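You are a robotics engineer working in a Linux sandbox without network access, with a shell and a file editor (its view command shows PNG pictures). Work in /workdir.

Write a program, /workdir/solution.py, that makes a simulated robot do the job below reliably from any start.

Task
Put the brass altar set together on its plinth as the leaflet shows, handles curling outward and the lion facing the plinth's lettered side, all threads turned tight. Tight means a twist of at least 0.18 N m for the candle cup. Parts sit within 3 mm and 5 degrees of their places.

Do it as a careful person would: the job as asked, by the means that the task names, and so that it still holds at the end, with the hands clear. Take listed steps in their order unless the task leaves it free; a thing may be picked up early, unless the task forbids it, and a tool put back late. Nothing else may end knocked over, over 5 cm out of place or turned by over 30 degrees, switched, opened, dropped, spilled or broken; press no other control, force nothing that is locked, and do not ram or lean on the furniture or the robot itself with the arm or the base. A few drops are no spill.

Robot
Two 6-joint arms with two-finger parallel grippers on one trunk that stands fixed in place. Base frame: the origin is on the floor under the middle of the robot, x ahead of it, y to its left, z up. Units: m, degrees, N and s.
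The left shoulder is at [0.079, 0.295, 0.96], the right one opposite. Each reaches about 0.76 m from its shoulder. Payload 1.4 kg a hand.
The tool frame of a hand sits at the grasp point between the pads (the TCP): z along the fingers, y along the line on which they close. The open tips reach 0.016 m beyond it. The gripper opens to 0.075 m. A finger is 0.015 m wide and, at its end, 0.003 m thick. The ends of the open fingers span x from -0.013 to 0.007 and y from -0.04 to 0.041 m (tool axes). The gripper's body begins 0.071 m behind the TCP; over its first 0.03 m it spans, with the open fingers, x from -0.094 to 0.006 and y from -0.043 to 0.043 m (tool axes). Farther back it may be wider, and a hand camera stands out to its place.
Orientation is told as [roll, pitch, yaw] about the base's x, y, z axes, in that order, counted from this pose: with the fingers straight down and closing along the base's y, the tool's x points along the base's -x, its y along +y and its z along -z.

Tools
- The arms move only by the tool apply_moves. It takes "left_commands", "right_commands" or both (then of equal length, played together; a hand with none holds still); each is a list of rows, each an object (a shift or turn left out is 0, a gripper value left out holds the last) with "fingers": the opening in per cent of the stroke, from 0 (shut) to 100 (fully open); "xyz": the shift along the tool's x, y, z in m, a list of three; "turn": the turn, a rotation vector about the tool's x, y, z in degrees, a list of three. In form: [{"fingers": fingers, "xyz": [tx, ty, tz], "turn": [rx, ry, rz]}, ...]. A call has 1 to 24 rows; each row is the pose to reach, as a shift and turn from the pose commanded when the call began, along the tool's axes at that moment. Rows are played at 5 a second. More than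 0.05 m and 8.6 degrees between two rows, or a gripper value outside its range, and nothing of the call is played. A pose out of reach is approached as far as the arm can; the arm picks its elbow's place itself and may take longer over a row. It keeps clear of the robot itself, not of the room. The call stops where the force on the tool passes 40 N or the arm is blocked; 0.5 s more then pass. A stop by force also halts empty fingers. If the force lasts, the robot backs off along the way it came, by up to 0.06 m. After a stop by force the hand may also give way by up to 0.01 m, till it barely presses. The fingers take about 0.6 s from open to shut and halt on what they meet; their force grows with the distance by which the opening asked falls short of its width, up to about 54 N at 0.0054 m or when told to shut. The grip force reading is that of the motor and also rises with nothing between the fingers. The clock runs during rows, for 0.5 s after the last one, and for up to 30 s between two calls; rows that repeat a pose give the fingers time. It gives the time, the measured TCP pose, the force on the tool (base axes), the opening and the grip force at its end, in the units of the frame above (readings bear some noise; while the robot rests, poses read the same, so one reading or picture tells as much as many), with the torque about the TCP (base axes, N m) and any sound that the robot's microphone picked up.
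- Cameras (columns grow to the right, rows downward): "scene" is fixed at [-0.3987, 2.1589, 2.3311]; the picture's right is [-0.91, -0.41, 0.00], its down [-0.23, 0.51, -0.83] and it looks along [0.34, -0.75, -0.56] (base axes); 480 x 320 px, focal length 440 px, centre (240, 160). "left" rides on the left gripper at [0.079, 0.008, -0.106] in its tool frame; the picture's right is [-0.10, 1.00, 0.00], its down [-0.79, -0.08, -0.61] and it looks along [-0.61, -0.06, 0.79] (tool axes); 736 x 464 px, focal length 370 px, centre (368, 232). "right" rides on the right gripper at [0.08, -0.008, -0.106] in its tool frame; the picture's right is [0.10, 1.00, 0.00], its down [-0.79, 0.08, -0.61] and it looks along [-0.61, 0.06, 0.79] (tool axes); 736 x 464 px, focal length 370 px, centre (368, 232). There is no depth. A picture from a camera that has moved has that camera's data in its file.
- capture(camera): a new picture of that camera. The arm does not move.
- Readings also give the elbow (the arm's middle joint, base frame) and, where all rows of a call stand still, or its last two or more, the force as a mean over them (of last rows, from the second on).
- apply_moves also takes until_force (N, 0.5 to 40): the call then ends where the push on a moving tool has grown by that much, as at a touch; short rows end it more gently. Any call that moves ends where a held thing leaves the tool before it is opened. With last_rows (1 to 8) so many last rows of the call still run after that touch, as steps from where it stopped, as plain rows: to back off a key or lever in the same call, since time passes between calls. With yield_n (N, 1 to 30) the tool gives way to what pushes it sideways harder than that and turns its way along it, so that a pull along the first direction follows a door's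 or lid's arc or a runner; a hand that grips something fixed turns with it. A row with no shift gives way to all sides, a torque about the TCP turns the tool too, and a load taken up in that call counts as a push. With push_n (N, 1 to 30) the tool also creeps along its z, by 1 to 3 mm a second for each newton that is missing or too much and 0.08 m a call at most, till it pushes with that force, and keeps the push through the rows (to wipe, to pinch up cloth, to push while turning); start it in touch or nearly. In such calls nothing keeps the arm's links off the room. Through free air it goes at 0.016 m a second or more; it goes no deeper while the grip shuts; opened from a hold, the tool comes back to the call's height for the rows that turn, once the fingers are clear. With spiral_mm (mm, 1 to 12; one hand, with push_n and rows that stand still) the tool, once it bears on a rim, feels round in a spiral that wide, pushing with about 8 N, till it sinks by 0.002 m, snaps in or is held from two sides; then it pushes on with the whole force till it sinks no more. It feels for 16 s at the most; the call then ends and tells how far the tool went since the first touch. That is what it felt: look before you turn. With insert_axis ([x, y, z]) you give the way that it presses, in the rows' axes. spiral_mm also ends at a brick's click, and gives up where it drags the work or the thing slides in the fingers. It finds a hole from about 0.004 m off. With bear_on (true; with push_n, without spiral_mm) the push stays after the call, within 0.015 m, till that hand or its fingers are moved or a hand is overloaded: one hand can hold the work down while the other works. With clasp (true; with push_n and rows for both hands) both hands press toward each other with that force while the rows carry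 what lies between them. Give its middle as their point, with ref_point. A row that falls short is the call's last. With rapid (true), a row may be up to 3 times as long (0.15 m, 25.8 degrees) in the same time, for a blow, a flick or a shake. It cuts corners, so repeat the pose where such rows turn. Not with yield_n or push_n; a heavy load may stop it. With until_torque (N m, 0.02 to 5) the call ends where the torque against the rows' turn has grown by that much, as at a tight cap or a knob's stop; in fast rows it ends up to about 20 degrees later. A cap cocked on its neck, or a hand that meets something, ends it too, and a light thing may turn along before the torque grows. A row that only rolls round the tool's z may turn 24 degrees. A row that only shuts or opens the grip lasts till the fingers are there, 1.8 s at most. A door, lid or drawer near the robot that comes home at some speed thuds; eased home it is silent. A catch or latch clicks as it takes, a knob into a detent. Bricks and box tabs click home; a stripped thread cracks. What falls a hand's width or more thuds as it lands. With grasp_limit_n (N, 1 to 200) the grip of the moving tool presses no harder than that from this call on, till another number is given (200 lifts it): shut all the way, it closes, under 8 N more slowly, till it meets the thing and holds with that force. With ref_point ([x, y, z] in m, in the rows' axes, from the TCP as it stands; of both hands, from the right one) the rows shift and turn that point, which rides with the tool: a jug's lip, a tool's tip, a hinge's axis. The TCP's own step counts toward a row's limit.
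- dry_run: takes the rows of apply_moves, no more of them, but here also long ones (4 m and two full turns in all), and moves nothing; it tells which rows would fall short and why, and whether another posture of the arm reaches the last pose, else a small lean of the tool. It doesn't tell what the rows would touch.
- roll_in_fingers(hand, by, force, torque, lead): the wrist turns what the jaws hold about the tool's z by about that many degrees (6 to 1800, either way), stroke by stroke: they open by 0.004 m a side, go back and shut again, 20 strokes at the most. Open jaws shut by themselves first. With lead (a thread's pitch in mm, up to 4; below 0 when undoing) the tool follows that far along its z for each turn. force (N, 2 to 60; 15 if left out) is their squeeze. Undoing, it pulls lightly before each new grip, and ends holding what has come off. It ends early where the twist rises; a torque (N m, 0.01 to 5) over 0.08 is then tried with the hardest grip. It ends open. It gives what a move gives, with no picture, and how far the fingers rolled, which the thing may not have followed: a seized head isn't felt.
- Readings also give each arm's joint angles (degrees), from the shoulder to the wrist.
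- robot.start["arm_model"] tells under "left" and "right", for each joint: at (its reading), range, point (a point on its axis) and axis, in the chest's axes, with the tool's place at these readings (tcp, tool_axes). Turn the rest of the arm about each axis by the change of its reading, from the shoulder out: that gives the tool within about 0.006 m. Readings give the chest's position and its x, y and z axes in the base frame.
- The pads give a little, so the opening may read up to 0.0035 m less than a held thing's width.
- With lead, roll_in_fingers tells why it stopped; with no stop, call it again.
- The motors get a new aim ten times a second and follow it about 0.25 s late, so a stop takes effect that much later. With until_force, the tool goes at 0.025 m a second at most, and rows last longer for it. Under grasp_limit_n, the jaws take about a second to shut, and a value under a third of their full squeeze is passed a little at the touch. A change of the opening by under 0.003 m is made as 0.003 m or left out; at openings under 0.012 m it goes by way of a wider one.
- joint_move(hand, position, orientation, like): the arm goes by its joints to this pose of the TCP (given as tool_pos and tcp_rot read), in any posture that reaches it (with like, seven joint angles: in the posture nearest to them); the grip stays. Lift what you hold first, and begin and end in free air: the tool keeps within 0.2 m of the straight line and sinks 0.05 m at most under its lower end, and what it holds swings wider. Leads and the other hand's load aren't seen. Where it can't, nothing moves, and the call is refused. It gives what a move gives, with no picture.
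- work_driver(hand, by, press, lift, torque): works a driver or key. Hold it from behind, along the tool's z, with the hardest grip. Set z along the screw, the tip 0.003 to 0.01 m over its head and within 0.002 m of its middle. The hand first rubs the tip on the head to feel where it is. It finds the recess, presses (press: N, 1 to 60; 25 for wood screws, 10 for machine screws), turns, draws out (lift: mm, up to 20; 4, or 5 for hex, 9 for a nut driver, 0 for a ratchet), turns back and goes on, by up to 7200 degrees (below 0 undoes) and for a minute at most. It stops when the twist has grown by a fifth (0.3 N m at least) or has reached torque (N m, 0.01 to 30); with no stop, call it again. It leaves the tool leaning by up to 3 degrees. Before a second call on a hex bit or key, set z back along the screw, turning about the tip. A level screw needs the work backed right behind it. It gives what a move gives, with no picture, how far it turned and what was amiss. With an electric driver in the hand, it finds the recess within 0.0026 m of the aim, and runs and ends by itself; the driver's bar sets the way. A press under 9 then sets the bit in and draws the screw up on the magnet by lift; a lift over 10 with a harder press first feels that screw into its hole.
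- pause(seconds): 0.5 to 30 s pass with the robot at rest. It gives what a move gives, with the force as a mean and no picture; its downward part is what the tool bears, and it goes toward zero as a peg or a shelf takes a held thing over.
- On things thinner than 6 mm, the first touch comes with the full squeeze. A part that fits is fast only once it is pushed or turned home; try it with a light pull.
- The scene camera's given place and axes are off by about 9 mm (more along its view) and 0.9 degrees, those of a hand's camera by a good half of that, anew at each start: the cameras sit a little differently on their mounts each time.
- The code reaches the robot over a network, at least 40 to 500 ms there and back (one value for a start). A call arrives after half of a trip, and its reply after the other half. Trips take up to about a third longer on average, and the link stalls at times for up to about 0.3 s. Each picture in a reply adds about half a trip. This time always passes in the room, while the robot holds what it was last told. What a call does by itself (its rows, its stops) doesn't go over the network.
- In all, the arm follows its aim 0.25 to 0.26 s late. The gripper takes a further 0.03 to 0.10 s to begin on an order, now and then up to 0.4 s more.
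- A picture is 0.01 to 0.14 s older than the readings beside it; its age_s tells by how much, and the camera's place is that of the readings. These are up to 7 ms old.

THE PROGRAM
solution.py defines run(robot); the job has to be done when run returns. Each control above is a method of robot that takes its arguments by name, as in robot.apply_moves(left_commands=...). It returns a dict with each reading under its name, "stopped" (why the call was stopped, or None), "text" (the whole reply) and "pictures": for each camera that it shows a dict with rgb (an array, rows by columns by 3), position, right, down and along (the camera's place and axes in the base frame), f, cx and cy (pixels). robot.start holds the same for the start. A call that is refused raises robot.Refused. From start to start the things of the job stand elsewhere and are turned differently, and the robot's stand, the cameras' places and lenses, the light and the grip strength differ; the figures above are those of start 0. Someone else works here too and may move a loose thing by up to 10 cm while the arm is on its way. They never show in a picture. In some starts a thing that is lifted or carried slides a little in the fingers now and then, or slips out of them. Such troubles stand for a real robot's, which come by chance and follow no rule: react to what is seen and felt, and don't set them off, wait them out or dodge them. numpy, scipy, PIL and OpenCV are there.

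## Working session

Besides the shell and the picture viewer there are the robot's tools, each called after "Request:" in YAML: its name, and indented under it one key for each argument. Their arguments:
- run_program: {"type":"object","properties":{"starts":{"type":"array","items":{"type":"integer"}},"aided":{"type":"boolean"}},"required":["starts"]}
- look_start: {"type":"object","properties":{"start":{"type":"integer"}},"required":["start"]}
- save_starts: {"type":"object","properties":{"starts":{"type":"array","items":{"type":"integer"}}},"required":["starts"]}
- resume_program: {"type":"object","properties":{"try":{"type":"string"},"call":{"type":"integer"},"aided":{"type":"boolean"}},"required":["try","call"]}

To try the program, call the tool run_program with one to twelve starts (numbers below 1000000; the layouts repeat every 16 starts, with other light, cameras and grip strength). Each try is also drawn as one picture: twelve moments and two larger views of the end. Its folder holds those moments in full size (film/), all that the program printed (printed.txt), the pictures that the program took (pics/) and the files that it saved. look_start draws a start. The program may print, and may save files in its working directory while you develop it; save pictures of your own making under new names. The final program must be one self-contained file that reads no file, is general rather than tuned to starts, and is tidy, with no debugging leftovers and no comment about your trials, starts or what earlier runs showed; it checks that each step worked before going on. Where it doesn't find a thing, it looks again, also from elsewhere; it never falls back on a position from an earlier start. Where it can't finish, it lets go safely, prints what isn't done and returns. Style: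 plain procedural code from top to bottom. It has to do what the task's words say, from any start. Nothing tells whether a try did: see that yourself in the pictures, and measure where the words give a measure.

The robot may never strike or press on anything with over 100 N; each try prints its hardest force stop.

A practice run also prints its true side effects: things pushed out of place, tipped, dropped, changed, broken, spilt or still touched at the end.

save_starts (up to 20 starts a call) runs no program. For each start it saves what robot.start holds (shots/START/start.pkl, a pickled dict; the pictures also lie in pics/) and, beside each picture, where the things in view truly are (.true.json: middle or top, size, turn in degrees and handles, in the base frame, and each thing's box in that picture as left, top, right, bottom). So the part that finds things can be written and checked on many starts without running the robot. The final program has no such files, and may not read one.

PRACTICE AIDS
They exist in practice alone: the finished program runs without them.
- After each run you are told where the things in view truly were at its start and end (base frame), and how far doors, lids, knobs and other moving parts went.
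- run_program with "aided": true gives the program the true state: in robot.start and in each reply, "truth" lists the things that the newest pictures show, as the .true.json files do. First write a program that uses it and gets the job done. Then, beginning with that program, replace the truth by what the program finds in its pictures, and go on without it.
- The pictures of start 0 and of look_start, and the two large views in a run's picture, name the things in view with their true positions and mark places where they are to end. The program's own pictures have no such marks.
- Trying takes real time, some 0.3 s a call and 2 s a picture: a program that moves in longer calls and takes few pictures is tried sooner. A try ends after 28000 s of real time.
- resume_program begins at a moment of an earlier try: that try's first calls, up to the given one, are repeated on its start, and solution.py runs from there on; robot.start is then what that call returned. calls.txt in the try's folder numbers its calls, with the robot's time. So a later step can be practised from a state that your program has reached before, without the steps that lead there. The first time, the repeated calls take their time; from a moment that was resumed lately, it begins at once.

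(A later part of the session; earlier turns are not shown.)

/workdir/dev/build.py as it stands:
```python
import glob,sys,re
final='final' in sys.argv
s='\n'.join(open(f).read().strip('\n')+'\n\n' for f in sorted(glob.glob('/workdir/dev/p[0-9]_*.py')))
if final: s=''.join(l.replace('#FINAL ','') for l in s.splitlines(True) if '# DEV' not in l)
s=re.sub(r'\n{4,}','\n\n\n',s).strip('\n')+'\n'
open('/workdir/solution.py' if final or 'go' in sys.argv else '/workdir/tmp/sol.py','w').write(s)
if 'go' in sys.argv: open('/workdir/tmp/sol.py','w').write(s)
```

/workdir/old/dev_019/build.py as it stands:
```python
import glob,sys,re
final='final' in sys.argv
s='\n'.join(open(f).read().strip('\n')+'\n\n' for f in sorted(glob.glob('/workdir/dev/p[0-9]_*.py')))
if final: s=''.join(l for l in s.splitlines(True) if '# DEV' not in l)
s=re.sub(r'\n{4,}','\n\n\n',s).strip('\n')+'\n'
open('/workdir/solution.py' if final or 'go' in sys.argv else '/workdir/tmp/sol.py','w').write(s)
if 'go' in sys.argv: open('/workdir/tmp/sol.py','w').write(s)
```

```bash
cd /workdir && ls && ls tmp/exp_on 2>&1; python3 dev/build.py go; wc -l solution.py dev/*.py
```

```text
data
dev
old
pics
runs
shots
solution.py
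start0
tmp
ls: cannot access 'tmp/exp_on': No such file or directory
  2273 solution.py
     7 dev/build.py
    56 dev/devtools.py
     3 dev/p0_dev.py
   232 dev/p1_geometry.py
   151 dev/p2_shapes.py
   203 dev/p3_frames.py
   236 dev/p4_vision.py
   215 dev/p5_motion.py
   320 dev/p6_scene.py
   344 dev/p7_plan.py
   337 dev/p8_skills.py
   221 dev/p9_run.py
  4598 total
```

```bash
cd /workdir && cat dev/p5_motion.py dev/p9_run.py
```

```text
# ---------------------------------------------------------------- clearance


def hand_spheres(opening):
    """Centres, radii and wanted extra room of spheres that fill a hand, in its tool frame."""
    levels, spheres = np.array(FINGER), []
    for z in (14.7, 10, 4, -3, -12, -23, -36, -50):
        back, front, inner, outer = (np.interp(z, levels[:, 0], levels[:, k]) for k in range(1, 5))
        r = (outer - inner) / 2
        for x in np.linspace(back + r - 1, front - r + 1, min(6, int((front - back) / max(4, 2.2 * r)) + 1)):
            spheres += [(x, k * (opening / MM / 2 + inner + r), z, r, (14.7 - z) / 20) for k in (-1, 1)]
    wide = max(30, opening / MM / 2 + 12)
    spheres += [(x, y, -76, 19, 5) for x in np.linspace(-78, -8, 4) for y in np.linspace(-wide, wide, 5)]
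    spheres += [(-44, 0, z, 32, 6) for z in (-105, -135, -166)] + [(x, 0, -125, 9, 5) for x in (0, 16, 32, 48, 64)]
    spheres += [(85, y, -118, 17, 3) for y in (-8, 8)]
    spheres = np.array(spheres) * MM
    return spheres[:, :3], spheres[:, 3], spheres[:, 4]


def coarse_skin(kind, spacing=0.009):
    skin = MODELS[kind]["skin"]
    return skin[np.unique(np.floor(skin / spacing), axis=0, return_index=True)[1]]


def arm_spheres(hand, q, opening, load=None):
    """World centres (poses x spheres x 3) and padded radii for an arm, its hand and points that it carries."""
    frames = joint_frames(hand, q)
    centres, radii, extra = hand_spheres(opening)
    links = [apply(frames[1], [(0, 0, z) for z in (0.12, 0.19, 0.264)]),
             apply(frames[2], [(x, 0, 0.06) for x in np.linspace(0.03, 0.245, 6)]),
             apply(frames[3], [(0.04, 0, 0.03), (0.074, 0, 0.045)]), apply(frames[4], [(0, 0, 0)])]
    load = np.zeros((0, 3)) if load is None else load
    points = np.concatenate(links + [apply(frames[-1], np.vstack([centres, load]))], 1)
    return points, np.r_[np.full(12, 0.048), radii + extra, np.full(len(load), 1.5 * MM)]


def carried(hand):
    name = held(hand)
    return name and apply(FRAMES[name]["rel"], coarse_skin(FRAMES[name]["kind"]))


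def room_from_things(points, radii, names, furniture=True):
    """How far each sphere is from the table, the robot's trunk and the named things, up to a few centimetres."""
    room = np.maximum(points[..., 0] - 0.15, points[..., 2] - STATE["chest"][2, 3] + 0.05) - radii
    room = np.minimum(room, np.hypot(points[..., 0], points[..., 1]) - 0.1 - radii)
    room = np.minimum(room, points[..., 2] - table_height() - radii) if furniture else np.ones(room.shape)
    radii = np.broadcast_to(radii, room.shape)
    for name in names:
        model, W = FRAMES[name]["model"], world(name)
        middle, size = apply(W, (model["low"] + model["high"]) / 2), np.linalg.norm(model["high"] - model["low"]) / 2
        near = np.sum((points - middle) ** 2, -1) < (size + radii + 0.03) ** 2
        if near.any():
            room[near] = np.minimum(room[near], model_distance(model, apply(inverse(W), points[near])) - radii[near])
    return room


def room_between(points, radii, other_points, other_radii):
    room = np.full(points.shape[:-1], 1.0)
    near = ((points > other_points.min(0) - 0.22) & (points < other_points.max(0) + 0.22)).all(-1)
    for group in (other_radii > 0.03, other_radii <= 0.03) if near.any() else ():
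        d, k = cKDTree(other_points[group]).query(points[near], 6)
        room[near] = np.minimum(room[near], (d - other_radii[group][k]).min(1))
    return room - radii


def room_between_arms(points, radii, other_points, other_radii):
    """The robot keeps more room round its links than their size, most of all at the elbows."""
    berth = np.array([20, 35, 50, 55, 50, 35, 25, 20, 20, 20, 20, 20]) * MM + 0.006 * min(STATE["balks"], 4)
    return room_between(points, np.r_[radii[:12] + berth, radii[12:]], other_points.reshape(-1, 3),
                        np.tile(np.r_[other_radii[:12] + berth, other_radii[12:]], len(other_points)))


def clearance(hand, q, opening, load=None, skip=(), mind_other=True):
    """The least room round an arm for each row of joint angles."""
    points, radii = arm_spheres(hand, q, opening, load)
    room = room_from_things(points, radii, [name for name in obstacles() if name not in skip]).min(1)
    lens = apply(joint_frames(hand, q)[-1], [(0.085, 0, -0.118), (0, 0, 0)])
    room = np.minimum(room, np.linalg.norm(lens[:, :, None] - points[:, None, :9], axis=3).min((1, 2)) - 0.075)
    if load is not None:
        room = np.minimum(room, inside_table(points[:, -len(load):].mean(1)))
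    if mind_other:
        there, sizes = arm_spheres(other(hand), joints(other(hand))[None], ARMS[other(hand)]["opening"],
                                   carried(other(hand)))
        room = np.minimum(room, room_between_arms(points, radii, there, sizes).min(1) - 0.004)
    return room


# ---------------------------------------------------------------- moves


def play(hand, poses, heed=0.65, **options):
    """Lead the tool through the poses; returns why it was stopped, or None.

    Rows count from the last command, which the soft joints miss; each call makes up the share heed of that miss."""
    aims = joint_frames(hand, solve_joints(hand, np.array(poses))[0] - joint_errors(hand))[-1]
    aims = list(inverse(ARMS[hand]["offset"]) @ aims)
    while aims:
        now = ARMS[hand]["pose"]
        now = now @ from_twist((1 - heed) * to_twist(inverse(now) @ ARMS[hand].pop("aimed", now)))
        aims = [T for A, B in zip([now] + aims, aims) for T in between(A, B, 0.048, 8.4)]
        count = len(aims) % 24 or 24
        twists = [to_twist(inverse(now) @ T) for T in aims[:count]]
        rows = [dict(xyz=x[:3].tolist(), turn=np.degrees(x[3:]).tolist()) for x in twists]
        reply = STATE["robot"].apply_moves(**{hand + "_commands": rows}, **options)
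        take_readings(reply)
        if "out of reach" in reply["text"]: trace("SHORT", reply["text"].split("out of reach")[1][:170].split("\n")[0])  # DEV
        if reply["stopped"]:
            trace("stopped", reply["stopped"][:70])  # DEV
            return reply["stopped"]
        if "would meet" in reply["text"] or gap(ARMS[hand]["pose"], aims[count - 1])[0] > 0.025:
            STATE["balks"] += 1
            return "it fell short of its aim"
        if "out of reach" not in reply["text"]:
            ARMS[hand]["aimed"] = aims[count - 1]
        aims = aims[count:]
    return None


def between(A, B, step=0.02, angle=6.0):
    """Poses along the straight way from A to B."""
    distance, degrees = gap(A, B)
    x, count = to_twist(inverse(A) @ B), int(max(distance / step, degrees / angle)) + 1
    return [A @ from_twist(x * (k + 1) / count) for k in range(count)]


def glide(hand, goal, step=0.02, **options):
    """A straight move that has to get through."""
    stopped = play(hand, between(joint_frames(hand, joints(hand))[-1], goal, step), **options)
    if stopped:
        raise Setback("the %s arm was stopped: %s" % (hand, stopped))


def settle(hand, goal, tolerance, tries=5, **options):
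    """Repeat small moves until the joints' friction has let the tool come close to the goal."""
    for _ in range(tries):
        distance, degrees = gap(world(hand), goal)
        if distance < tolerance and degrees < 1.0:
            return
        glide(hand, goal, 0.01, **options)


def joint_path(hand, corners, step):
    """Joint angles along straight lines in joint space, a row's length apart."""
    path = []
    for a, b in zip(corners, corners[1:]):
        q = a + np.linspace(0, 1, 81)[:, None] * (b - a)
        T = joint_frames(hand, q)[-1]
        cosine = (np.sum(T[1:, :3, :3] * T[:-1, :3, :3], (1, 2)) - 1) / 2
        rows = np.r_[0, np.cumsum(np.maximum(np.linalg.norm(np.diff(T[:, :3, 3], axis=0), axis=1) / step,
                                             np.degrees(np.arccos(np.clip(cosine, -1, 1))) / 7.5))]
        share = np.interp(np.linspace(0, rows[-1], int(rows[-1]) + 2)[1:], rows, np.linspace(0, 1, 81))
        path += list(a + share[:, None] * (b - a))


def find_path(hand, T):
    """Joint angles along a free way to a tool pose, direct or over higher and nearer postures; or None."""
    start, random, load, opening = joints(hand), np.random.default_rng(0), carried(hand), ARMS[hand]["opening"]
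    goal, step = solve_joints(hand, T)[0], 0.04 if load is None else 0.025
    ends = joint_frames(hand, np.array([start, goal]))[-1]
    ends_room = clearance(hand, np.array([start, goal]), opening, load)
    ways = [[start, goal]]
    for k in range(260):
        size = 0.25 + k / 130
        lifts = [np.minimum(random.uniform(0, 0.11) * size, 0.25) * UP
                 - random.uniform(0, 0.06) * size * unit((T - shoulder(hand))[:3, 3] * [1, 1, 0]) for T in ends]
        vias = [solve_joints(hand, shift(*lift) @ T)[0] for lift, T in zip(lifts, ends)]
        if k % 3 == 2:
            vias.insert(1, np.mean(vias, 0) + size * random.normal([0, -12, 5, 0, 0, 0], [8, 8, 10, 12, 10, 15]))
        ways.append([start] + [np.clip(q, LIMITS[:, 0] + 4, LIMITS[:, 1] - 4) for q in vias] + [goal])
    best = (-1.0, None)
    for corners in ways:
        path = joint_path(hand, corners, step / 2)
        away = np.linalg.norm(joint_frames(hand, path)[-1][:, None, :3, 3] - ends[:, :3, 3], axis=2)
        spare = (clearance(hand, path, opening, load) - np.minimum((ends_room + 0.3 * away).min(1), 0.025)).min()
        if spare > -0.002:
            return joint_path(hand, corners, step)
        best = max(best, (spare, corners), key=lambda way: way[0])
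    return joint_path(hand, best[1], step) if best[0] > -0.012 else None


def edge_away(hand):
    """Make the short straight move that gains an arm the most room."""
    steps = unit(np.random.default_rng(0).normal(size=(80, 1, 3))) * np.array([[0.008], [0.016], [0.028], [0.04]])
    poses = pose(p=steps) @ world(hand)
    q, margin = solve_joints(hand, poses)
    room = clearance(hand, q.reshape(-1, 6), ARMS[hand]["opening"], carried(hand)).reshape(-1, 4)
    glide(hand, poses[np.argmax(room.min(1) + np.minimum(room[:, -1], 0.03) - (margin.min(1) < 0)), -1], 0.008)


def travel(hand, goal):
    """Go to a tool pose through free air."""
    path = find_path(hand, goal)
    if path is None:
        edge_away(hand)
        path = find_path(hand, goal)
    if path is None:
        raise Setback("no free way for the %s arm" % hand)
    stopped = play(hand, joint_frames(hand, path)[-1])
    if stopped:
        raise Setback("the %s arm was stopped on its way: %s" % (hand, stopped))


def park(hand):
    """Draw an arm back beside the trunk."""
    rest = shoulder(hand) @ shift(0.13, 0.2 * SIDES[hand], 0.06) @ leaning(30 * SIDES[hand], 0)
    if gap(world(hand), rest)[0] > 0.02:
        travel(hand, rest)


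def move_fingers(hand, opening, **options):
    rows = [dict(fingers=float(np.clip(100 * opening / STROKE, 0, 100)))]
    take_readings(STATE["robot"].apply_moves(**{hand + "_commands": rows}, **options))

# ---------------------------------------------------------------- recovering


def forget(name):
    trace("forget", name)  # DEV
    for part in [part for part in known() if name in lineage(part)]:
        del FRAMES[part]


def put_away(hand):
    """Set whatever a hand holds down on a free spot, feeling for the table."""
    name = held(hand)
    if holds(hand):
        model, turns = FRAMES[name]["model"], turn("z", np.arange(0, 360, 15)) @ pose(world(name)[:3, :3])
        low = apply(turns[0], model["hull"])[:, 2].min() - apply(turns[0], model["centre"])[2]
        poses = combine(shift(*np.transpose(free_spots(name, 20))), shift(z=-low), turns, shift(*-model["centre"]))
        widths = np.full(len(poses), ARMS[hand]["width"])
        costs = stance_costs(hand, tool_for(name, shift(z=0.01) @ poses), widths, name, 0.04)
        costs += np.linalg.norm((poses - world(name))[:, :3, 3], axis=1) + np.arange(len(poses)) / len(poses)
        if not np.isfinite(costs.min()):
            raise Setback("there is no spot for the %s" % name)
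        park(other(hand))
        travel(hand, tool_for(name, shift(z=0.04) @ poses[costs.argmin()]))
        lower(hand, name, poses[costs.argmin()], 0.028, 0.02)
    put(name, world(name), "table")
    STATE["doubted"].add(name)
    let_go(hand)


def refind_plinth(views):
    """Make sure of the plinth's place, and search for it if it has been moved."""
    riders = [name for name in known() if "plinth" in lineage(name)] + PLINTH
    if sum(lock_on(dict(view), riders) for view in views) > 1 and "plinth" not in STATE["doubted"]:
        return
    sightings = sight_plinth(views)
    if sightings:
        seen = np.median([T for _, T in sightings], 0)
        put("plinth", shift(*seen[:2, 3], table_height()) @ turn("z", heading(seen[:, 0])), "table")
        fit([dict(view) for view, _ in sightings], riders, {"plinth": ON_TABLE}, (6.0, 4.0, 2.5, 1.6), 0.4)


def confirm(views, name, T):
    """Whether a part is to be seen at or near a pose; if so it is taken to be there."""
    frame = FRAMES.get(name)
    add_frame(name, "table", inverse(world("table")) @ T, PARTS[name])
    share, count, inner = best_fit(views, name, [T], 4 * ANYHOW)
    trace("  confirm", name, share, count, inner)  # DEV
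    if share > 0.7 and count > 40:
        put(name, world(name), "table")
        return True
    FRAMES.pop(name)
    FRAMES.update({name: frame} if frame else {})
    return False


def review(views):
    """Check every part against a round of views, and search them for those that are not where they were."""
    refind_plinth(views)
    trusted = [name for name in known() if name not in STATE["doubted"]]
    views = [view for view in views if lock_on(view, trusted + PLINTH)]
    if not views:
        return False
    free = {"plinth": LYING, **{name: looseness(name) for name in known()}}
    found = fit(views, known() + PLINTH, free, (2.5, 1.6, 1.0), 0.3)
    trace("review", len(views), " ".join("%s %.2f/%d" % (n, f[0], f[1]) for n, f in found.items()))  # DEV
    STATE["doubted"].update(name for name in known() if amiss(found, name))
    for name in PARTS:
        if name in FRAMES and name in STATE["doubted"]:
            if confirm(views, name, world(name)):
                STATE["doubted"].discard(name)
            else:
                forget(name)
        based = PLACES[name][0] == "plinth" or seated(PLACES[name][0])
        if based and not seated(name):
            T = shift(z=height_at_rest(name)) @ goal_of(name)
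            if (name in FRAMES or confirm(views, name, T)) and sits_well(name, T):
                count_as_seated(name)
    identify(views)
    for name in known():
        if FRAMES[name]["parent"] == "table":
            lay_down(name)
    STATE["doubted"].clear()
    return not missing()


def survey():
    """Look over the whole table, from other places each time, until every part is accounted for."""
    STATE["surveys"] += 1
    nudge_all(SIDES, -np.array([FRAMES[hand]["drift"] for hand in SIDES]))
    for hand in SIDES:
        if held(hand):
            put_away(hand)
        move_fingers(hand, STROKE)
    attempt = STATE["surveys"] - 1
    if not review(look_round("left", attempt) + look_round("right", attempt)):
        raise Setback("the %s cannot be found" % (" and the ".join(missing()) or "plinth"))


# ---------------------------------------------------------------- the job


def carry_out(name, move):
    """Take a part and carry it as far as one planned move goes."""
    hand = move["grip"]["hand"]
    trace("MOVE", name, hand, move["to"], move["cost"], 1e3 * move["grip"]["width"], 180 - lean(world(name) @ move["grip"]["grasp"]), 180 - lean(move["pose"] @ move["grip"]["grasp"]))  # DEV
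    if held(hand) != name:
        take(name, move["grip"])
    if move["to"] == "table":
        set_down(hand, name, move["pose"])
    elif move["to"] == "other hand":
        park(other(hand))
        travel(hand, tool_for(name, move["pose"]))
        check_held([hand], name)
        take(name, move["taker"])
    else:
        seat(hand, name, move["pose"])


def make_way(name):
    """Draw a part that no grip can take to a handier place, or else clear a neighbour away. Tells whether it did."""
    hand, T, pull = drawing_stroke(name)
    if hand:
        trace("DRAW", name, hand, 180 - lean(T), pull * 1e3, apply(world(name), MODELS[PARTS[name]]["centre"]) * 1e3)  # DEV
        draw_nearer(name, hand, T, pull)
        return True
    for part in sorted(known(), key=lambda part: gap(world(part), world(name))[0])[1:]:
        if FRAMES[part]["parent"] == "table" and gap(world(part), world(name))[0] < 0.13:
            move = plan(part, taking_costs(part))
            if np.isfinite(move["cost"]):
                carry_out(part, move)
                return True
    return False


def unfinished():
    return [name for name in PARTS if not seated(name) or PARTS[name] == "candle cup" and name not in STATE["tight"]]


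def next_step():
    """Do the next thing that the leaflet asks for, or first fetch a part that it would put out of reach."""
    left, holding = unfinished(), [held(hand) for hand in SIDES if held(hand)]
    checkpoint(left[0], globals())  # DEV
    if holding not in ([], left[:1]):
        return survey()
    if seated(left[0]):
        return screw_tight(left[0])
    for k, name in enumerate(left):
        if k and not holding and not seated(name) and apply(inverse(world("plinth")), world(name)[:3, 3])[1] > -0.06:
            move = plan_ahead(name, left[:k])
            if move and np.isfinite(move["cost"]):
                return carry_out(name, move)
            if move and make_way(name):
                return None
    move = plan(left[0])
    if np.isfinite(move["cost"]):
        carry_out(left[0], move)
    elif holding or not make_way(left[0]):
        raise Lost(left[0], "cannot be brought to its place from where it seems to be")


def get_bearings(robot):
    """Calibrate from a round of views, taken anew from elsewhere where that fails. Tells whether it worked."""
    for attempt in range(4):
        FRAMES.clear()
        set_up_arms(robot)
        try:
            for hand in SIDES:
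                move_fingers(hand, STROKE)
            calibrate(look_round("left", attempt) + look_round("right", attempt))
            pair_off()
            return True
        except Exception as trouble:
            trace("SETBACK", traceback.format_exc())  # DEV
            print("Setback:", trouble)
    return False


def assemble():
    """Work through the leaflet, looking the table over anew whenever something is in doubt, and at the end."""
    setbacks, unsure = [], False
    for _ in range(90):
        try:
            if unsure or missing() or STATE["doubted"] or not unfinished():
                survey()
                unsure = False
                if not unfinished():
                    return
            else:
                next_step()
        except Exception as trouble:
            trace("SETBACK", trouble if isinstance(trouble, Setback) else traceback.format_exc())  # DEV
            print("Setback:", trouble)
            setbacks.append(unfinished()[:1])
            if isinstance(trouble, Lost):
                STATE["doubted"].add(trouble.name)
            unsure = unsure or not isinstance(trouble, Setback) or setbacks.count(setbacks[-1]) % 3 == 0
            if len(setbacks) > 20 or setbacks.count(setbacks[-1]) > 12:
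                return


def withdraw():
    """Set down what the hands still hold, and draw both arms back."""
    for action, hand in [(put_away, hand) for hand in SIDES if held(hand)] + [(park, hand) for hand in SIDES]:
        try:
            action(hand)
        except Exception as trouble:
            print("Setback:", trouble)


def run(robot):
    build_models()
    STATE.update(failures=[], tight=set(), doubted=set(), surveys=0)
    robot = Spy(robot)  # DEV
    if resumed(robot, globals()): experiment(globals()) or assemble()  # DEV
    else:  # DEV
     if get_bearings(robot):  # DEV
        assemble()  # DEV
    #FINAL if get_bearings(robot):
    #FINAL     assemble()
    withdraw()
    print("Not done: " + ", ".join(unfinished()) if unfinished() else "The altar set is put together.")
```

```bash
cd /workdir && cat dev/p8_skills.py
```

```text
# ---------------------------------------------------------------- watching the work

NEARBY = np.eye(6) * np.radians(0.45) ** 2
IN_HAND = spread(2.5, 1.5, 2.5, 2.5, 4, 2.5)
LYING = spread(3, 3, 0.5, 0.6, 0.6, 2.5)
SEATED = spread(0.7, 0.7, 0.5, 0.5, 0.5, 1.5)
ANYHOW = spread(2.5, 2.5, 2.5, 2.5, 2.5, 4)


def looseness(name):
    """How far a thing may be from where it is thought to be."""
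    parent = FRAMES[name]["parent"]
    return IN_HAND if parent in SIDES else LYING if parent == "table" else SEATED


def search(views, ground, focus, cov, scale):
    """Bring the looking arms, then the part in focus, then the arm that holds it near to what the views show."""
    holder = FRAMES[focus]["parent"]
    for view in views:
        seek([view], ground, {view["hand"]: NEARBY}, scale, 300, 5)
    seek([view for view in views if view["hand"] == holder] or views, [focus], {focus: cov}, 2 * scale, 400, 6)
    if holder in SIDES and len(views) > 1:
        seek(views, ground + [focus], {holder: NEARBY}, scale, 300, 5)


def observe(hands, focus, wide=False, cov=None):
    """Correct the looking arms and the things in sight by fresh pictures. Returns what fit does.

    A wide look starts from several guesses and keeps the one that agrees best."""
    views, cov = [look(hand) for hand in hands], looseness(focus) if cov is None else cov
    dump(views, focus, (wide, cov), globals())  # DEV
    near = [name for name in known() if np.linalg.norm((world(name) - world(focus))[:3, 3]) < 0.22]
    ground = [name for name in near if lineage(name)[-1] == "table" and name != focus]
    free = {**{hand: NEARBY for hand in hands}, **{name: looseness(name) for name in ground}, focus: cov}
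    before, results = snapshot(), []
    for scale in (0, 0.6, 1.0, 2.0) if wide else (0,):
        roll_back(before)
        if scale >= 1:
            nudge_all(hands, -np.array([FRAMES[hand]["drift"] for hand in hands]))
        if scale:
            search(views, ground + PLINTH, focus, cov, scale)
        found = fit(views, ground + [focus] + PLINTH, free, (4.0, 2.5, 1.6, 1.0))
        strain = sum(FRAMES[name]["drift"] @ np.linalg.solve(free[name], FRAMES[name]["drift"]) for name in free)
        results.append((agreement(found) + 0.5 * found[focus][0] + 0.3 * found[focus][2] - 0.001 * strain, found, snapshot()))
        if len(results) > 1 and not any(share < 0.65 and count > 30 for share, count, _ in found.values()):
            break
    _, found, frames = max(results, key=lambda result: result[0])
    roll_back(frames)
    trace("  see", np.array([r[0] for r in results]), " ".join("%s %.2f/%d" % (n, f[0], f[1]) for n, f in found.items() if f[1]), *[np.degrees(FRAMES[h]["drift"]) for h in hands], FRAMES[focus]["drift"] * [1e3, 1e3, 1e3, 57, 57, 57])  # DEV
    snap(views, focus, globals())  # DEV
    return found


def amiss(found, name, least=40):
    """Whether a fit had enough of a thing in view to tell that it is not there, nor what sits on it."""
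    riders = [share for part, (share, count, _) in found.items() if name in lineage(part)[1:] and count > 25]
    return name in found and found[name][1] > least and max(riders + [found[name][0]]) < 0.45


def make_sure(hands, name, base=None, wide=False, cov=None):
    """Observe a part. It is lost, or what it is to sit on, if a second and wider look misses it too."""
    before = snapshot()
    for wider in (wide, True):
        found = observe(hands, name, wider, cov)
        if not amiss(found, name, 10) and not amiss(found, base):
            return
        roll_back(before)
    raise Lost(name if amiss(found, name, 10) else base, "is not where it should be")


def watch(hand, target, tools):
    """Bring the other hand's camera to see where a hand works. Returns the hands that can look."""
    T = watching_pose(other(hand), target, np.array(tools))
    if T is None:
        return [hand]
    travel(other(hand), T)
    return [hand, other(hand)]


# ---------------------------------------------------------------- taking and releasing


def holds(hand):
    return abs(ARMS[hand]["opening"] - ARMS[hand]["width"]) < 0.0055 and ARMS[hand]["opening"] > 0.002


def approach(hand, name, aim, width):
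    """Bring open fingers round a part; aim gives the tool's pose for the part as it is seen."""
    move_fingers(hand, opening_for(width))
    travel(hand, aim() @ shift(z=-BACK_OFF))
    for back in (BACK_OFF, 0.024):
        settle(hand, aim() @ shift(z=-back), 0.004)
        before = aim()
        make_sure([hand], name, wide=back == BACK_OFF)
        if gap(before, aim())[0] > 0.008:
            raise Setback("the %s is not quite where it was" % name)
    for back in (0.018, 0.006):
        settle(hand, aim() @ shift(z=-back), 0.0015, 2)
    settle(hand, aim(), 0.0012, 3)
    trace("grasp error", to_twist(inverse(aim()) @ world(hand)) * [1e3, 1e3, 1e3, 57, 57, 57])  # DEV


def grip_on(hand, name, width):
    ARMS[hand]["width"] = width
    move_fingers(hand, 0)
    trace("closed", 1e3 * ARMS[hand]["opening"], 1e3 * width, STATE["reply"][hand + "_grasp_force"])  # DEV
    if not holds(hand):
        let_go(hand)
        raise Setback("the fingers did not close on the %s" % name)
    ARMS[hand]["width"] = max(width, ARMS[hand]["opening"])


def take(name, grip):
    """Grip a part, from where it lies or from the other hand."""
    hand, grasp, giver = grip["hand"], grip["grasp"], FRAMES[name]["parent"]
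    if giver not in SIDES:
        park(other(hand))
    STATE["failures"].append((name, hand, grip["listed"]))
    approach(hand, name, lambda: world(name) @ grasp, grip["width"])
    grip_on(hand, name, grip["width"])
    STATE["failures"].pop()
    T = world(name)
    put(name, shift(*(inverse(world(hand)) @ T @ grasp)[1, 3] * -world(hand)[:3, 1]) @ T, hand)
    if giver in SIDES:
        let_go(giver)
    else:
        glide(hand, shift(z=0.025) @ world(hand), 0.008)
    check_held([hand], name)


def check_held(hands, name):
    """See how a part sits in the fingers of the first hand."""
    before = FRAMES[name]["rel"]
    if not holds(hands[0]):
        raise Lost(name, "has left the fingers")
    make_sure(hands, name, wide=True)
    put(name, world(name), hands[0])
    distance, degrees = gap(before, FRAMES[name]["rel"])
    if distance > 0.012 or degrees > 9:
        raise Setback("the %s has slid in the fingers" % name)


def let_go(hand):
    """Open the fingers and draw them back."""
    move_fingers(hand, opening_for(ARMS[hand]["width"]))
    start = world(hand)
    glide(hand, start @ shift(z=-0.016), 0.006)
    glide(hand, start @ shift(z=-BACK_OFF))


def release(hands, name):
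    """Let a part go and see where it has come to rest."""
    put(name, world(name), "table")
    let_go(hands[0])
    make_sure(hands, name, wide=True, cov=ANYHOW)
    put(name, world(name), "table")


# ---------------------------------------------------------------- setting down and seating


def tool_for(name, T):
    return T @ inverse(FRAMES[name]["rel"])


def lower(hand, name, T, clear, beyond=0.006, circles=()):
    """Lower a held part in small steps that keep it over a pose, till the soft arm's lag tells that it bears.

    Down to the height clear it is in free air. Where it bears too high, it is led round in circles of these radii."""
    aim, bias, bearing, circles = world(name), 0.0, 0, list(circles)
    ARMS[hand].pop("aimed", None)
    for _ in range(70):
        now, ring = world(name), []
        off, lag = (now - T)[:3, 3], (now - aim)[2, 3] - bias
        free = off[2] > clear
        bias, bearing = bias + 0.5 * lag * free, (bearing + 1) * (lag > 0.0028 and not free)
        trace("  lower", off * 1e3, lag * 1e3, gap(now, T)[1], STATE["reply"][hand + "_ft_force"])  # DEV
        if off[2] < -beyond or bearing > 1 and (off[2] < 0.0015 or not circles):
            break
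        step = 0.0035 if off[2] > clear + 0.01 or 0.006 < off[2] < clear - 0.01 else 0.002
        if free and off[2] < clear + 0.002 and np.hypot(*off[:2]) > 0.0008:
            step = 0.0004
        gain = 0.45 if free else 0.3 if bearing else 0.15
        R = Rotation.from_rotvec(gain * to_twist(T @ inverse(now))[3:]).as_matrix()
        aim = pose(R @ aim[:3, :3], aim[:3, 3] - np.r_[gain * off[:2], step if free else min(step, 0.0045 - lag)])
        if bearing > 1:
            ring = [shift(*apply(turn("z", a), [circles[0], 0, 0])) @ aim for a in range(0, 361, 40)]
            circles.pop(0)
        if play(hand, tool_for(name, np.array(ring + [aim])), heed=0):
            raise Setback("the %s met something on its way down" % name)
    play(hand, [tool_for(name, shift(z=max(lag - 0.001, 0)) @ aim)], heed=0)


def set_down(hand, name, T):
    """Put a held part on the table."""
    travel(hand, tool_for(name, shift(z=0.02) @ T))
    check_held([hand], name)
    lower(hand, name, T, 0.005)
    release([hand], name)
    lay_down(name)


def draw_nearer(name, hand, T, pull):
    """Press shut fingers on a low part and draw it over the table."""
    centre = MODELS[PARTS[name]]["centre"]
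    before = apply(world(name), centre)
    park(other(hand))
    move_fingers(hand, 0)
    travel(hand, shift(z=0.02) @ T)
    settle(hand, shift(z=0.02) @ T, 0.003)
    make_sure([hand], name, wide=True)
    if np.linalg.norm(apply(world(name), centre) - before) > 0.008:
        raise Setback("the %s is not quite where it was" % name)
    STATE["doubted"].add(name)
    lower(hand, hand + " palm", shift(*apply(world(name), centre) - before) @ T, 0.004, 0.005)
    pressed = shift(z=-0.006) @ world(hand)
    play(hand, between(pressed, shift(*pull) @ pressed, 0.003), heed=0)
    glide(hand, shift(z=0.025) @ world(hand), 0.008)
    put(name, shift(*0.75 * pull) @ world(name), "table")


def misfit(name, T):
    """How far a part's middle is from where it would be at a pose, and by how much it is turned."""
    kind = PARTS[name]
    centre, like = MODELS[kind]["centre"], T @ symmetries(kind)
    degrees = lean(inverse(T) @ world(name)) if FOLDS[kind] > 4 else min(gap(world(name), P)[1] for P in like)
    return np.linalg.norm(apply(world(name), centre) - apply(T, centre)), degrees


def sits_well(name, T):
    distance, degrees = misfit(name, T)
    return distance < 0.003 and degrees < 3.5


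def height_at_rest(name):
    """A candle cup stays on top of its thread until it is screwed down."""
    return 0.005 * (PARTS[name] == "candle cup")


def count_as_seated(name):
    put(name, shift(z=height_at_rest(name)) @ goal_of(name), PLACES[name][0])
    STATE["tight"].discard(name)


def seat(hand, name, T):
    """Lower a held part into its place, feeling for it anew if it stays on the rim, and let it go there."""
    parent, _, depth = PLACES[name]
    rel, random = inverse(world(parent)) @ T, np.random.default_rng(len(STATE["failures"]))
    rest = height_at_rest(name)

    def aim(height):
        return shift(z=height) @ world(parent) @ rel
    above = tool_for(name, aim(depth + 0.016))
    park(other(hand))
    travel(hand, above)
    hands = watch(hand, aim(depth)[:3, 3], [tool_for(name, aim(depth)), above, tool_for(name, T) @ shift(z=-BACK_OFF)])
    check_held(hands, name)
    for attempt in range(5):
        settle(hand, tool_for(name, aim(depth + 0.01)), 0.003, 2)
        if not holds(hand):
            raise Lost(name, "has left the fingers")
        make_sure(hands, name, parent)
        lower(hand, name, shift(*random.normal(0, 0.0003 * attempt, 2)) @ aim(rest), depth - rest + 0.0012,
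              circles=(0.0015, 0.002, 0.0027))
        observe(hands, name)
        trace("seated?", (world(name) - aim(rest))[:3, 3] * 1e3, gap(world(name), aim(0))[1])  # DEV
        if (world(name) - aim(rest))[2, 3] < 0.0025:
            break
        glide(hand, shift(z=(aim(depth + 0.016) - world(name))[2, 3]) @ world(hand), 0.005)
        check_held(hands, name)
    else:
        raise Setback("the %s does not go into its place" % name)
    release(hands, name)
    trace("PLACED", name, np.array(misfit(name, aim(rest))) * [1e3, 1])  # DEV
    if not sits_well(name, aim(rest)):
        raise Setback("the %s does not sit well" % name)
    count_as_seated(name)


# ---------------------------------------------------------------- screwing

TIGHT = 0.36


def twist(hand):
    return STATE["reply"][hand + "_ft_torque"][2]


def tighten(hand, name, idle):
    """Turn a gripped cup on in small steps; tells whether the twist has grown enough over its idle reading."""
    start, axis = world(hand), shift(*goal_of(name)[:3, 3])
    for degrees in range(2, 21, 2):
        T = axis @ turn("z", -degrees) @ inverse(axis) @ start
        if solve_joints(hand, T)[1] < 1:
            break
        glide(hand, T)
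        trace("  twist", degrees, twist(hand), idle)  # DEV
        if twist(hand) - idle > TIGHT:
            return True
    return False


def screw_tight(name):
    """Turn a cup that rests on its stud down, stroke by stroke, till it is tight."""
    hand, stroke = best_stroke(name)
    if hand is None:
        raise Setback("no hand can turn the %s" % name)

    def arc(height=0.0):
        return shift(*goal_of(name)[:3, 3]) @ shift(z=height) @ stroke
    trace("SCREW", hand, 4 * len(stroke), 180 - lean(stroke[0]))  # DEV
    park(other(hand))
    approach(hand, name, lambda: arc()[0], CUP_WIDTH)
    idle, tight = [0.04], False
    for count in range(2400 // (4 * len(stroke)) + 3):
        settle(hand, arc()[0], 0.0015, 3)
        grip_on(hand, name, CUP_WIDTH)
        if play(hand, arc(-0.001)[2::2], until_torque=0.12):
            tight = tighten(hand, name, np.median(idle))
        else:
            idle.append(twist(hand))
        trace("  stroke", count, idle[-1], STATE["reply"][hand + "_ft_force"])  # DEV
        move_fingers(hand, opening_for(CUP_WIDTH))
        if tight:
            break
        if count == 0:
            observe([hand], name)
        reached = np.argmax(np.sum(stroke[:, :3, :3] * world(hand)[:3, :3], (1, 2)))
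        if play(hand, arc()[reached % 2:reached + 1:2][::-1]):
            raise Setback("the hand was stopped on its way round the %s" % name)
    let_go(hand)
    put(name, goal_of(name), PLACES[name][0])
    observe([hand], name, cov=spread(0.5, 0.5, 3, 0.5, 0.5, 1))
    trace("SCREWED", name, tight, misfit(name, goal_of(name))[0] * 1e3)  # DEV
    if not tight or misfit(name, goal_of(name))[0] > 0.003:
        raise Setback("the %s is not yet down and tight" % name)
    STATE["tight"].add(name)
```

Request:
run_program:
  starts: [16,20,31,34]

```text
start 16: the program ran to its end; ended at 1882 s after 1136 calls; force stops 0; side effects: none; picture: runs/029_start16/film.png
truly, at the start (base frame, m): wooden plinth middle [0.576, 0.152, 0.757], turned -89.0 degrees; brass censer middle [0.651, 0.491, 0.788], turned -75.0 degrees; copper ash cup middle [0.366, 0.229, 0.763], turned -4.0 degrees; lion lid middle [0.491, 0.389, 0.771], turned -2.0 degrees; curled handle middle [0.533, 0.549, 0.747], turned -100.0 degrees; brass candlestick middle [0.612, -0.145, 0.806], turned -150.0 degrees; drip pan middle [0.501, -0.122, 0.748], turned 55.0 degrees; curled handle middle [0.446, 0.278, 0.747], turned 55.0 degrees; brass candlestick middle [0.518, -0.218, 0.806], turned 90.0 degrees; drip pan middle [0.397, 0.007, 0.748], turned -169.0 degrees; candle cup middle [0.359, 0.375, 0.755], turned -83.0 degrees; candle cup middle [0.743, 0.092, 0.755], turned 85.0 degrees
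truly, at the end (base frame, m): wooden plinth middle [0.576, 0.152, 0.757], turned -89.0 degrees; brass censer middle [0.576, 0.153, 0.815], turned -89.0 degrees; copper ash cup middle [0.577, 0.153, 0.853], turned 56.0 degrees; lion lid middle [0.578, 0.153, 0.899], turned -89.0 degrees; curled handle middle [0.575, 0.207, 0.86], turned 91.0 degrees; brass candlestick middle [0.574, 0.282, 0.832], turned 179.0 degrees; drip pan middle [0.578, 0.022, 0.879], turned 73.0 degrees; curled handle middle [0.577, 0.098, 0.86], turned -90.0 degrees; brass candlestick middle [0.578, 0.022, 0.832], turned 90.0 degrees; drip pan middle [0.573, 0.282, 0.879], turned -113.0 degrees; candle cup middle [0.574, 0.282, 0.905], turned 179.0 degrees; candle cup middle [0.578, 0.022, 0.905], turned -123.0 degrees
Setback: the left arm was stopped on its way: stopped in row 4 (left hand): the held thing left the tool; the commanded pose is now the measured one
Setback: the censer has left the fingers
Setback: the handle 2 cannot be found
Setback: the censer is not where it should be
Setback: the drip pan 2 is not where it should be
The altar set is put together.

start 20: the program ran to its end; ended at 1552 s after 965 calls; force stops 0; side effects: none; picture: runs/029_start20/film.png
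truly, at the start (base frame, m): wooden plinth middle [0.513, 0.109, 0.757], turned -89.0 degrees; brass censer middle [0.539, 0.453, 0.788], turned 167.0 degrees; copper ash cup middle [0.332, 0.264, 0.763], turned 176.0 degrees; lion lid middle [0.386, 0.364, 0.771], turned -177.0 degrees; curled handle middle [0.337, 0.005, 0.747], turned -13.0 degrees; brass candlestick middle [0.544, -0.147, 0.806], turned 108.0 degrees; drip pan middle [0.681, -0.011, 0.748], turned -126.0 degrees; curled handle middle [0.452, -0.202, 0.747], turned 142.0 degrees; brass candlestick middle [0.534, -0.312, 0.806], turned 158.0 degrees; drip pan middle [0.698, -0.289, 0.748], turned 59.0 degrees; candle cup middle [0.412, 0.075, 0.755], turned -68.0 degrees; candle cup middle [0.401, -0.113, 0.755], turned 108.0 degrees
truly, at the end (base frame, m): wooden plinth middle [0.513, 0.109, 0.757], turned -89.0 degrees; brass censer middle [0.513, 0.11, 0.815], turned -91.0 degrees; copper ash cup middle [0.513, 0.109, 0.853], turned 94.0 degrees; lion lid middle [0.514, 0.109, 0.899], turned -90.0 degrees; curled handle middle [0.514, 0.164, 0.86], turned 89.0 degrees; brass candlestick middle [0.511, 0.239, 0.832], turned 89.0 degrees; drip pan middle [0.512, 0.24, 0.879], turned -9.0 degrees; curled handle middle [0.512, 0.053, 0.86], turned -91.0 degrees; brass candlestick middle [0.515, -0.021, 0.832], turned 179.0 degrees; drip pan middle [0.515, -0.02, 0.879], turned 93.0 degrees; candle cup middle [0.511, 0.239, 0.905], turned 100.0 degrees; candle cup middle [0.515, -0.021, 0.905], turned -161.0 degrees
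Setback: the left arm was stopped on its way: it fell short of its aim
The altar set is put together.

start 31: the program ran to its end; ended at 1471 s after 920 calls; force stops 0; side effects: none; picture: runs/029_start31/film.png
truly, at the start (base frame, m): wooden plinth middle [0.499, 0.133, 0.757], turned -90.0 degrees; copper ash cup middle [0.359, 0.339, 0.763], turned 4.0 degrees; lion lid middle [0.53, 0.493, 0.771], turned 65.0 degrees; curled handle middle [0.468, -0.093, 0.747], turned 64.0 degrees; brass candlestick middle [0.536, -0.212, 0.806], turned 149.0 degrees; drip pan middle [0.396, -0.194, 0.748], turned 18.0 degrees; curled handle middle [0.609, 0.164, 0.747], turned 0.0 degrees; brass candlestick middle [0.495, -0.316, 0.806], turned 14.0 degrees; drip pan middle [0.353, 0.016, 0.748], turned 112.0 degrees; candle cup middle [0.602, 0.035, 0.755], turned 99.0 degrees; candle cup middle [0.381, -0.088, 0.755], turned 77.0 degrees
truly, at the end (base frame, m): wooden plinth middle [0.499, 0.133, 0.757], turned -90.0 degrees; brass censer middle [0.5, 0.133, 0.815], turned -90.0 degrees; copper ash cup middle [0.5, 0.133, 0.853], turned 17.0 degrees; lion lid middle [0.5, 0.132, 0.899], turned -90.0 degrees; curled handle middle [0.5, 0.077, 0.86], turned -90.0 degrees; brass candlestick middle [0.498, 0.263, 0.832], turned 179.0 degrees; drip pan middle [0.5, 0.003, 0.879], turned -38.0 degrees; curled handle middle [0.499, 0.188, 0.86], turned 90.0 degrees; brass candlestick middle [0.5, 0.003, 0.832], turned -91.0 degrees; drip pan middle [0.498, 0.262, 0.879], turned 5.0 degrees; candle cup middle [0.498, 0.263, 0.905], turned 119.0 degrees; candle cup middle [0.5, 0.003, 0.905], turned 139.0 degrees
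Setback: the left arm was stopped on its way: it fell short of its aim
Setback: the left arm was stopped on its way: stopped in row 3 (left hand): the held thing left the tool; the commanded pose is now the measured one
Setback: the candle cup 2 has left the fingers
The altar set is put together.

start 34: the program ran to its end; ended at 1184 s after 797 calls; force stops 0; side effects: none; picture: runs/029_start34/film.png
truly, at the start (base frame, m): wooden plinth middle [0.528, 0.021, 0.757], turned -90.0 degrees; brass censer middle [0.597, 0.304, 0.788], turned -102.0 degrees; copper ash cup middle [0.698, 0.071, 0.763], turned 158.0 degrees; lion lid middle [0.486, 0.383, 0.771], turned -107.0 degrees; curled handle middle [0.368, 0.083, 0.747], turned 157.0 degrees; brass candlestick middle [0.662, -0.047, 0.806], turned 53.0 degrees; drip pan middle [0.579, -0.316, 0.748], turned -99.0 degrees; curled handle middle [0.402, -0.097, 0.747], turned -102.0 degrees; brass candlestick middle [0.723, -0.246, 0.806], turned -12.0 degrees; drip pan middle [0.469, -0.306, 0.748], turned -19.0 degrees; candle cup middle [0.465, 0.241, 0.755], turned 86.0 degrees; candle cup middle [0.476, -0.206, 0.755], turned 34.0 degrees
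truly, at the end (base frame, m): wooden plinth middle [0.528, 0.021, 0.757], turned -91.0 degrees; brass censer middle [0.528, 0.021, 0.815], turned -91.0 degrees; copper ash cup middle [0.529, 0.021, 0.853], turned 171.0 degrees; lion lid middle [0.53, 0.021, 0.899], turned -91.0 degrees; curled handle middle [0.529, 0.076, 0.86], turned 90.0 degrees; brass candlestick middle [0.53, 0.151, 0.832], turned -1.0 degrees; drip pan middle [0.527, -0.109, 0.879], turned -85.0 degrees; curled handle middle [0.528, -0.034, 0.86], turned -91.0 degrees; brass candlestick middle [0.527, -0.109, 0.832], turned -2.0 degrees; drip pan middle [0.529, 0.151, 0.879], turned 69.0 degrees; candle cup middle [0.53, 0.151, 0.91], turned 89.0 degrees; candle cup middle [0.527, -0.109, 0.905], turned -99.0 degrees
Setback: the candle cup 1 is not where it should be
Setback: the left arm was stopped on its way: it fell short of its aim
Setback: the left arm was stopped: it fell short of its aim
Setback: the left arm was stopped: it fell short of its aim
Setback: the left arm was stopped on its way: it fell short of its aim
Setback: the left arm was stopped: it fell short of its aim
Setback: the left arm was stopped on its way: it fell short of its aim
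Setback: the left arm was stopped on its way: it fell short of its aim
Setback: the left arm was stopped on its way: it fell short of its aim
Setback: the left arm was stopped: it fell short of its aim
Setback: the left arm was stopped on its way: it fell short of its aim
Setback: the left arm was stopped: it fell short of its aim
Setback: the left arm was stopped on its way: it fell short of its aim
Setback: the left arm was stopped on its way: it fell short of its aim
Not done: candle cup 2
```

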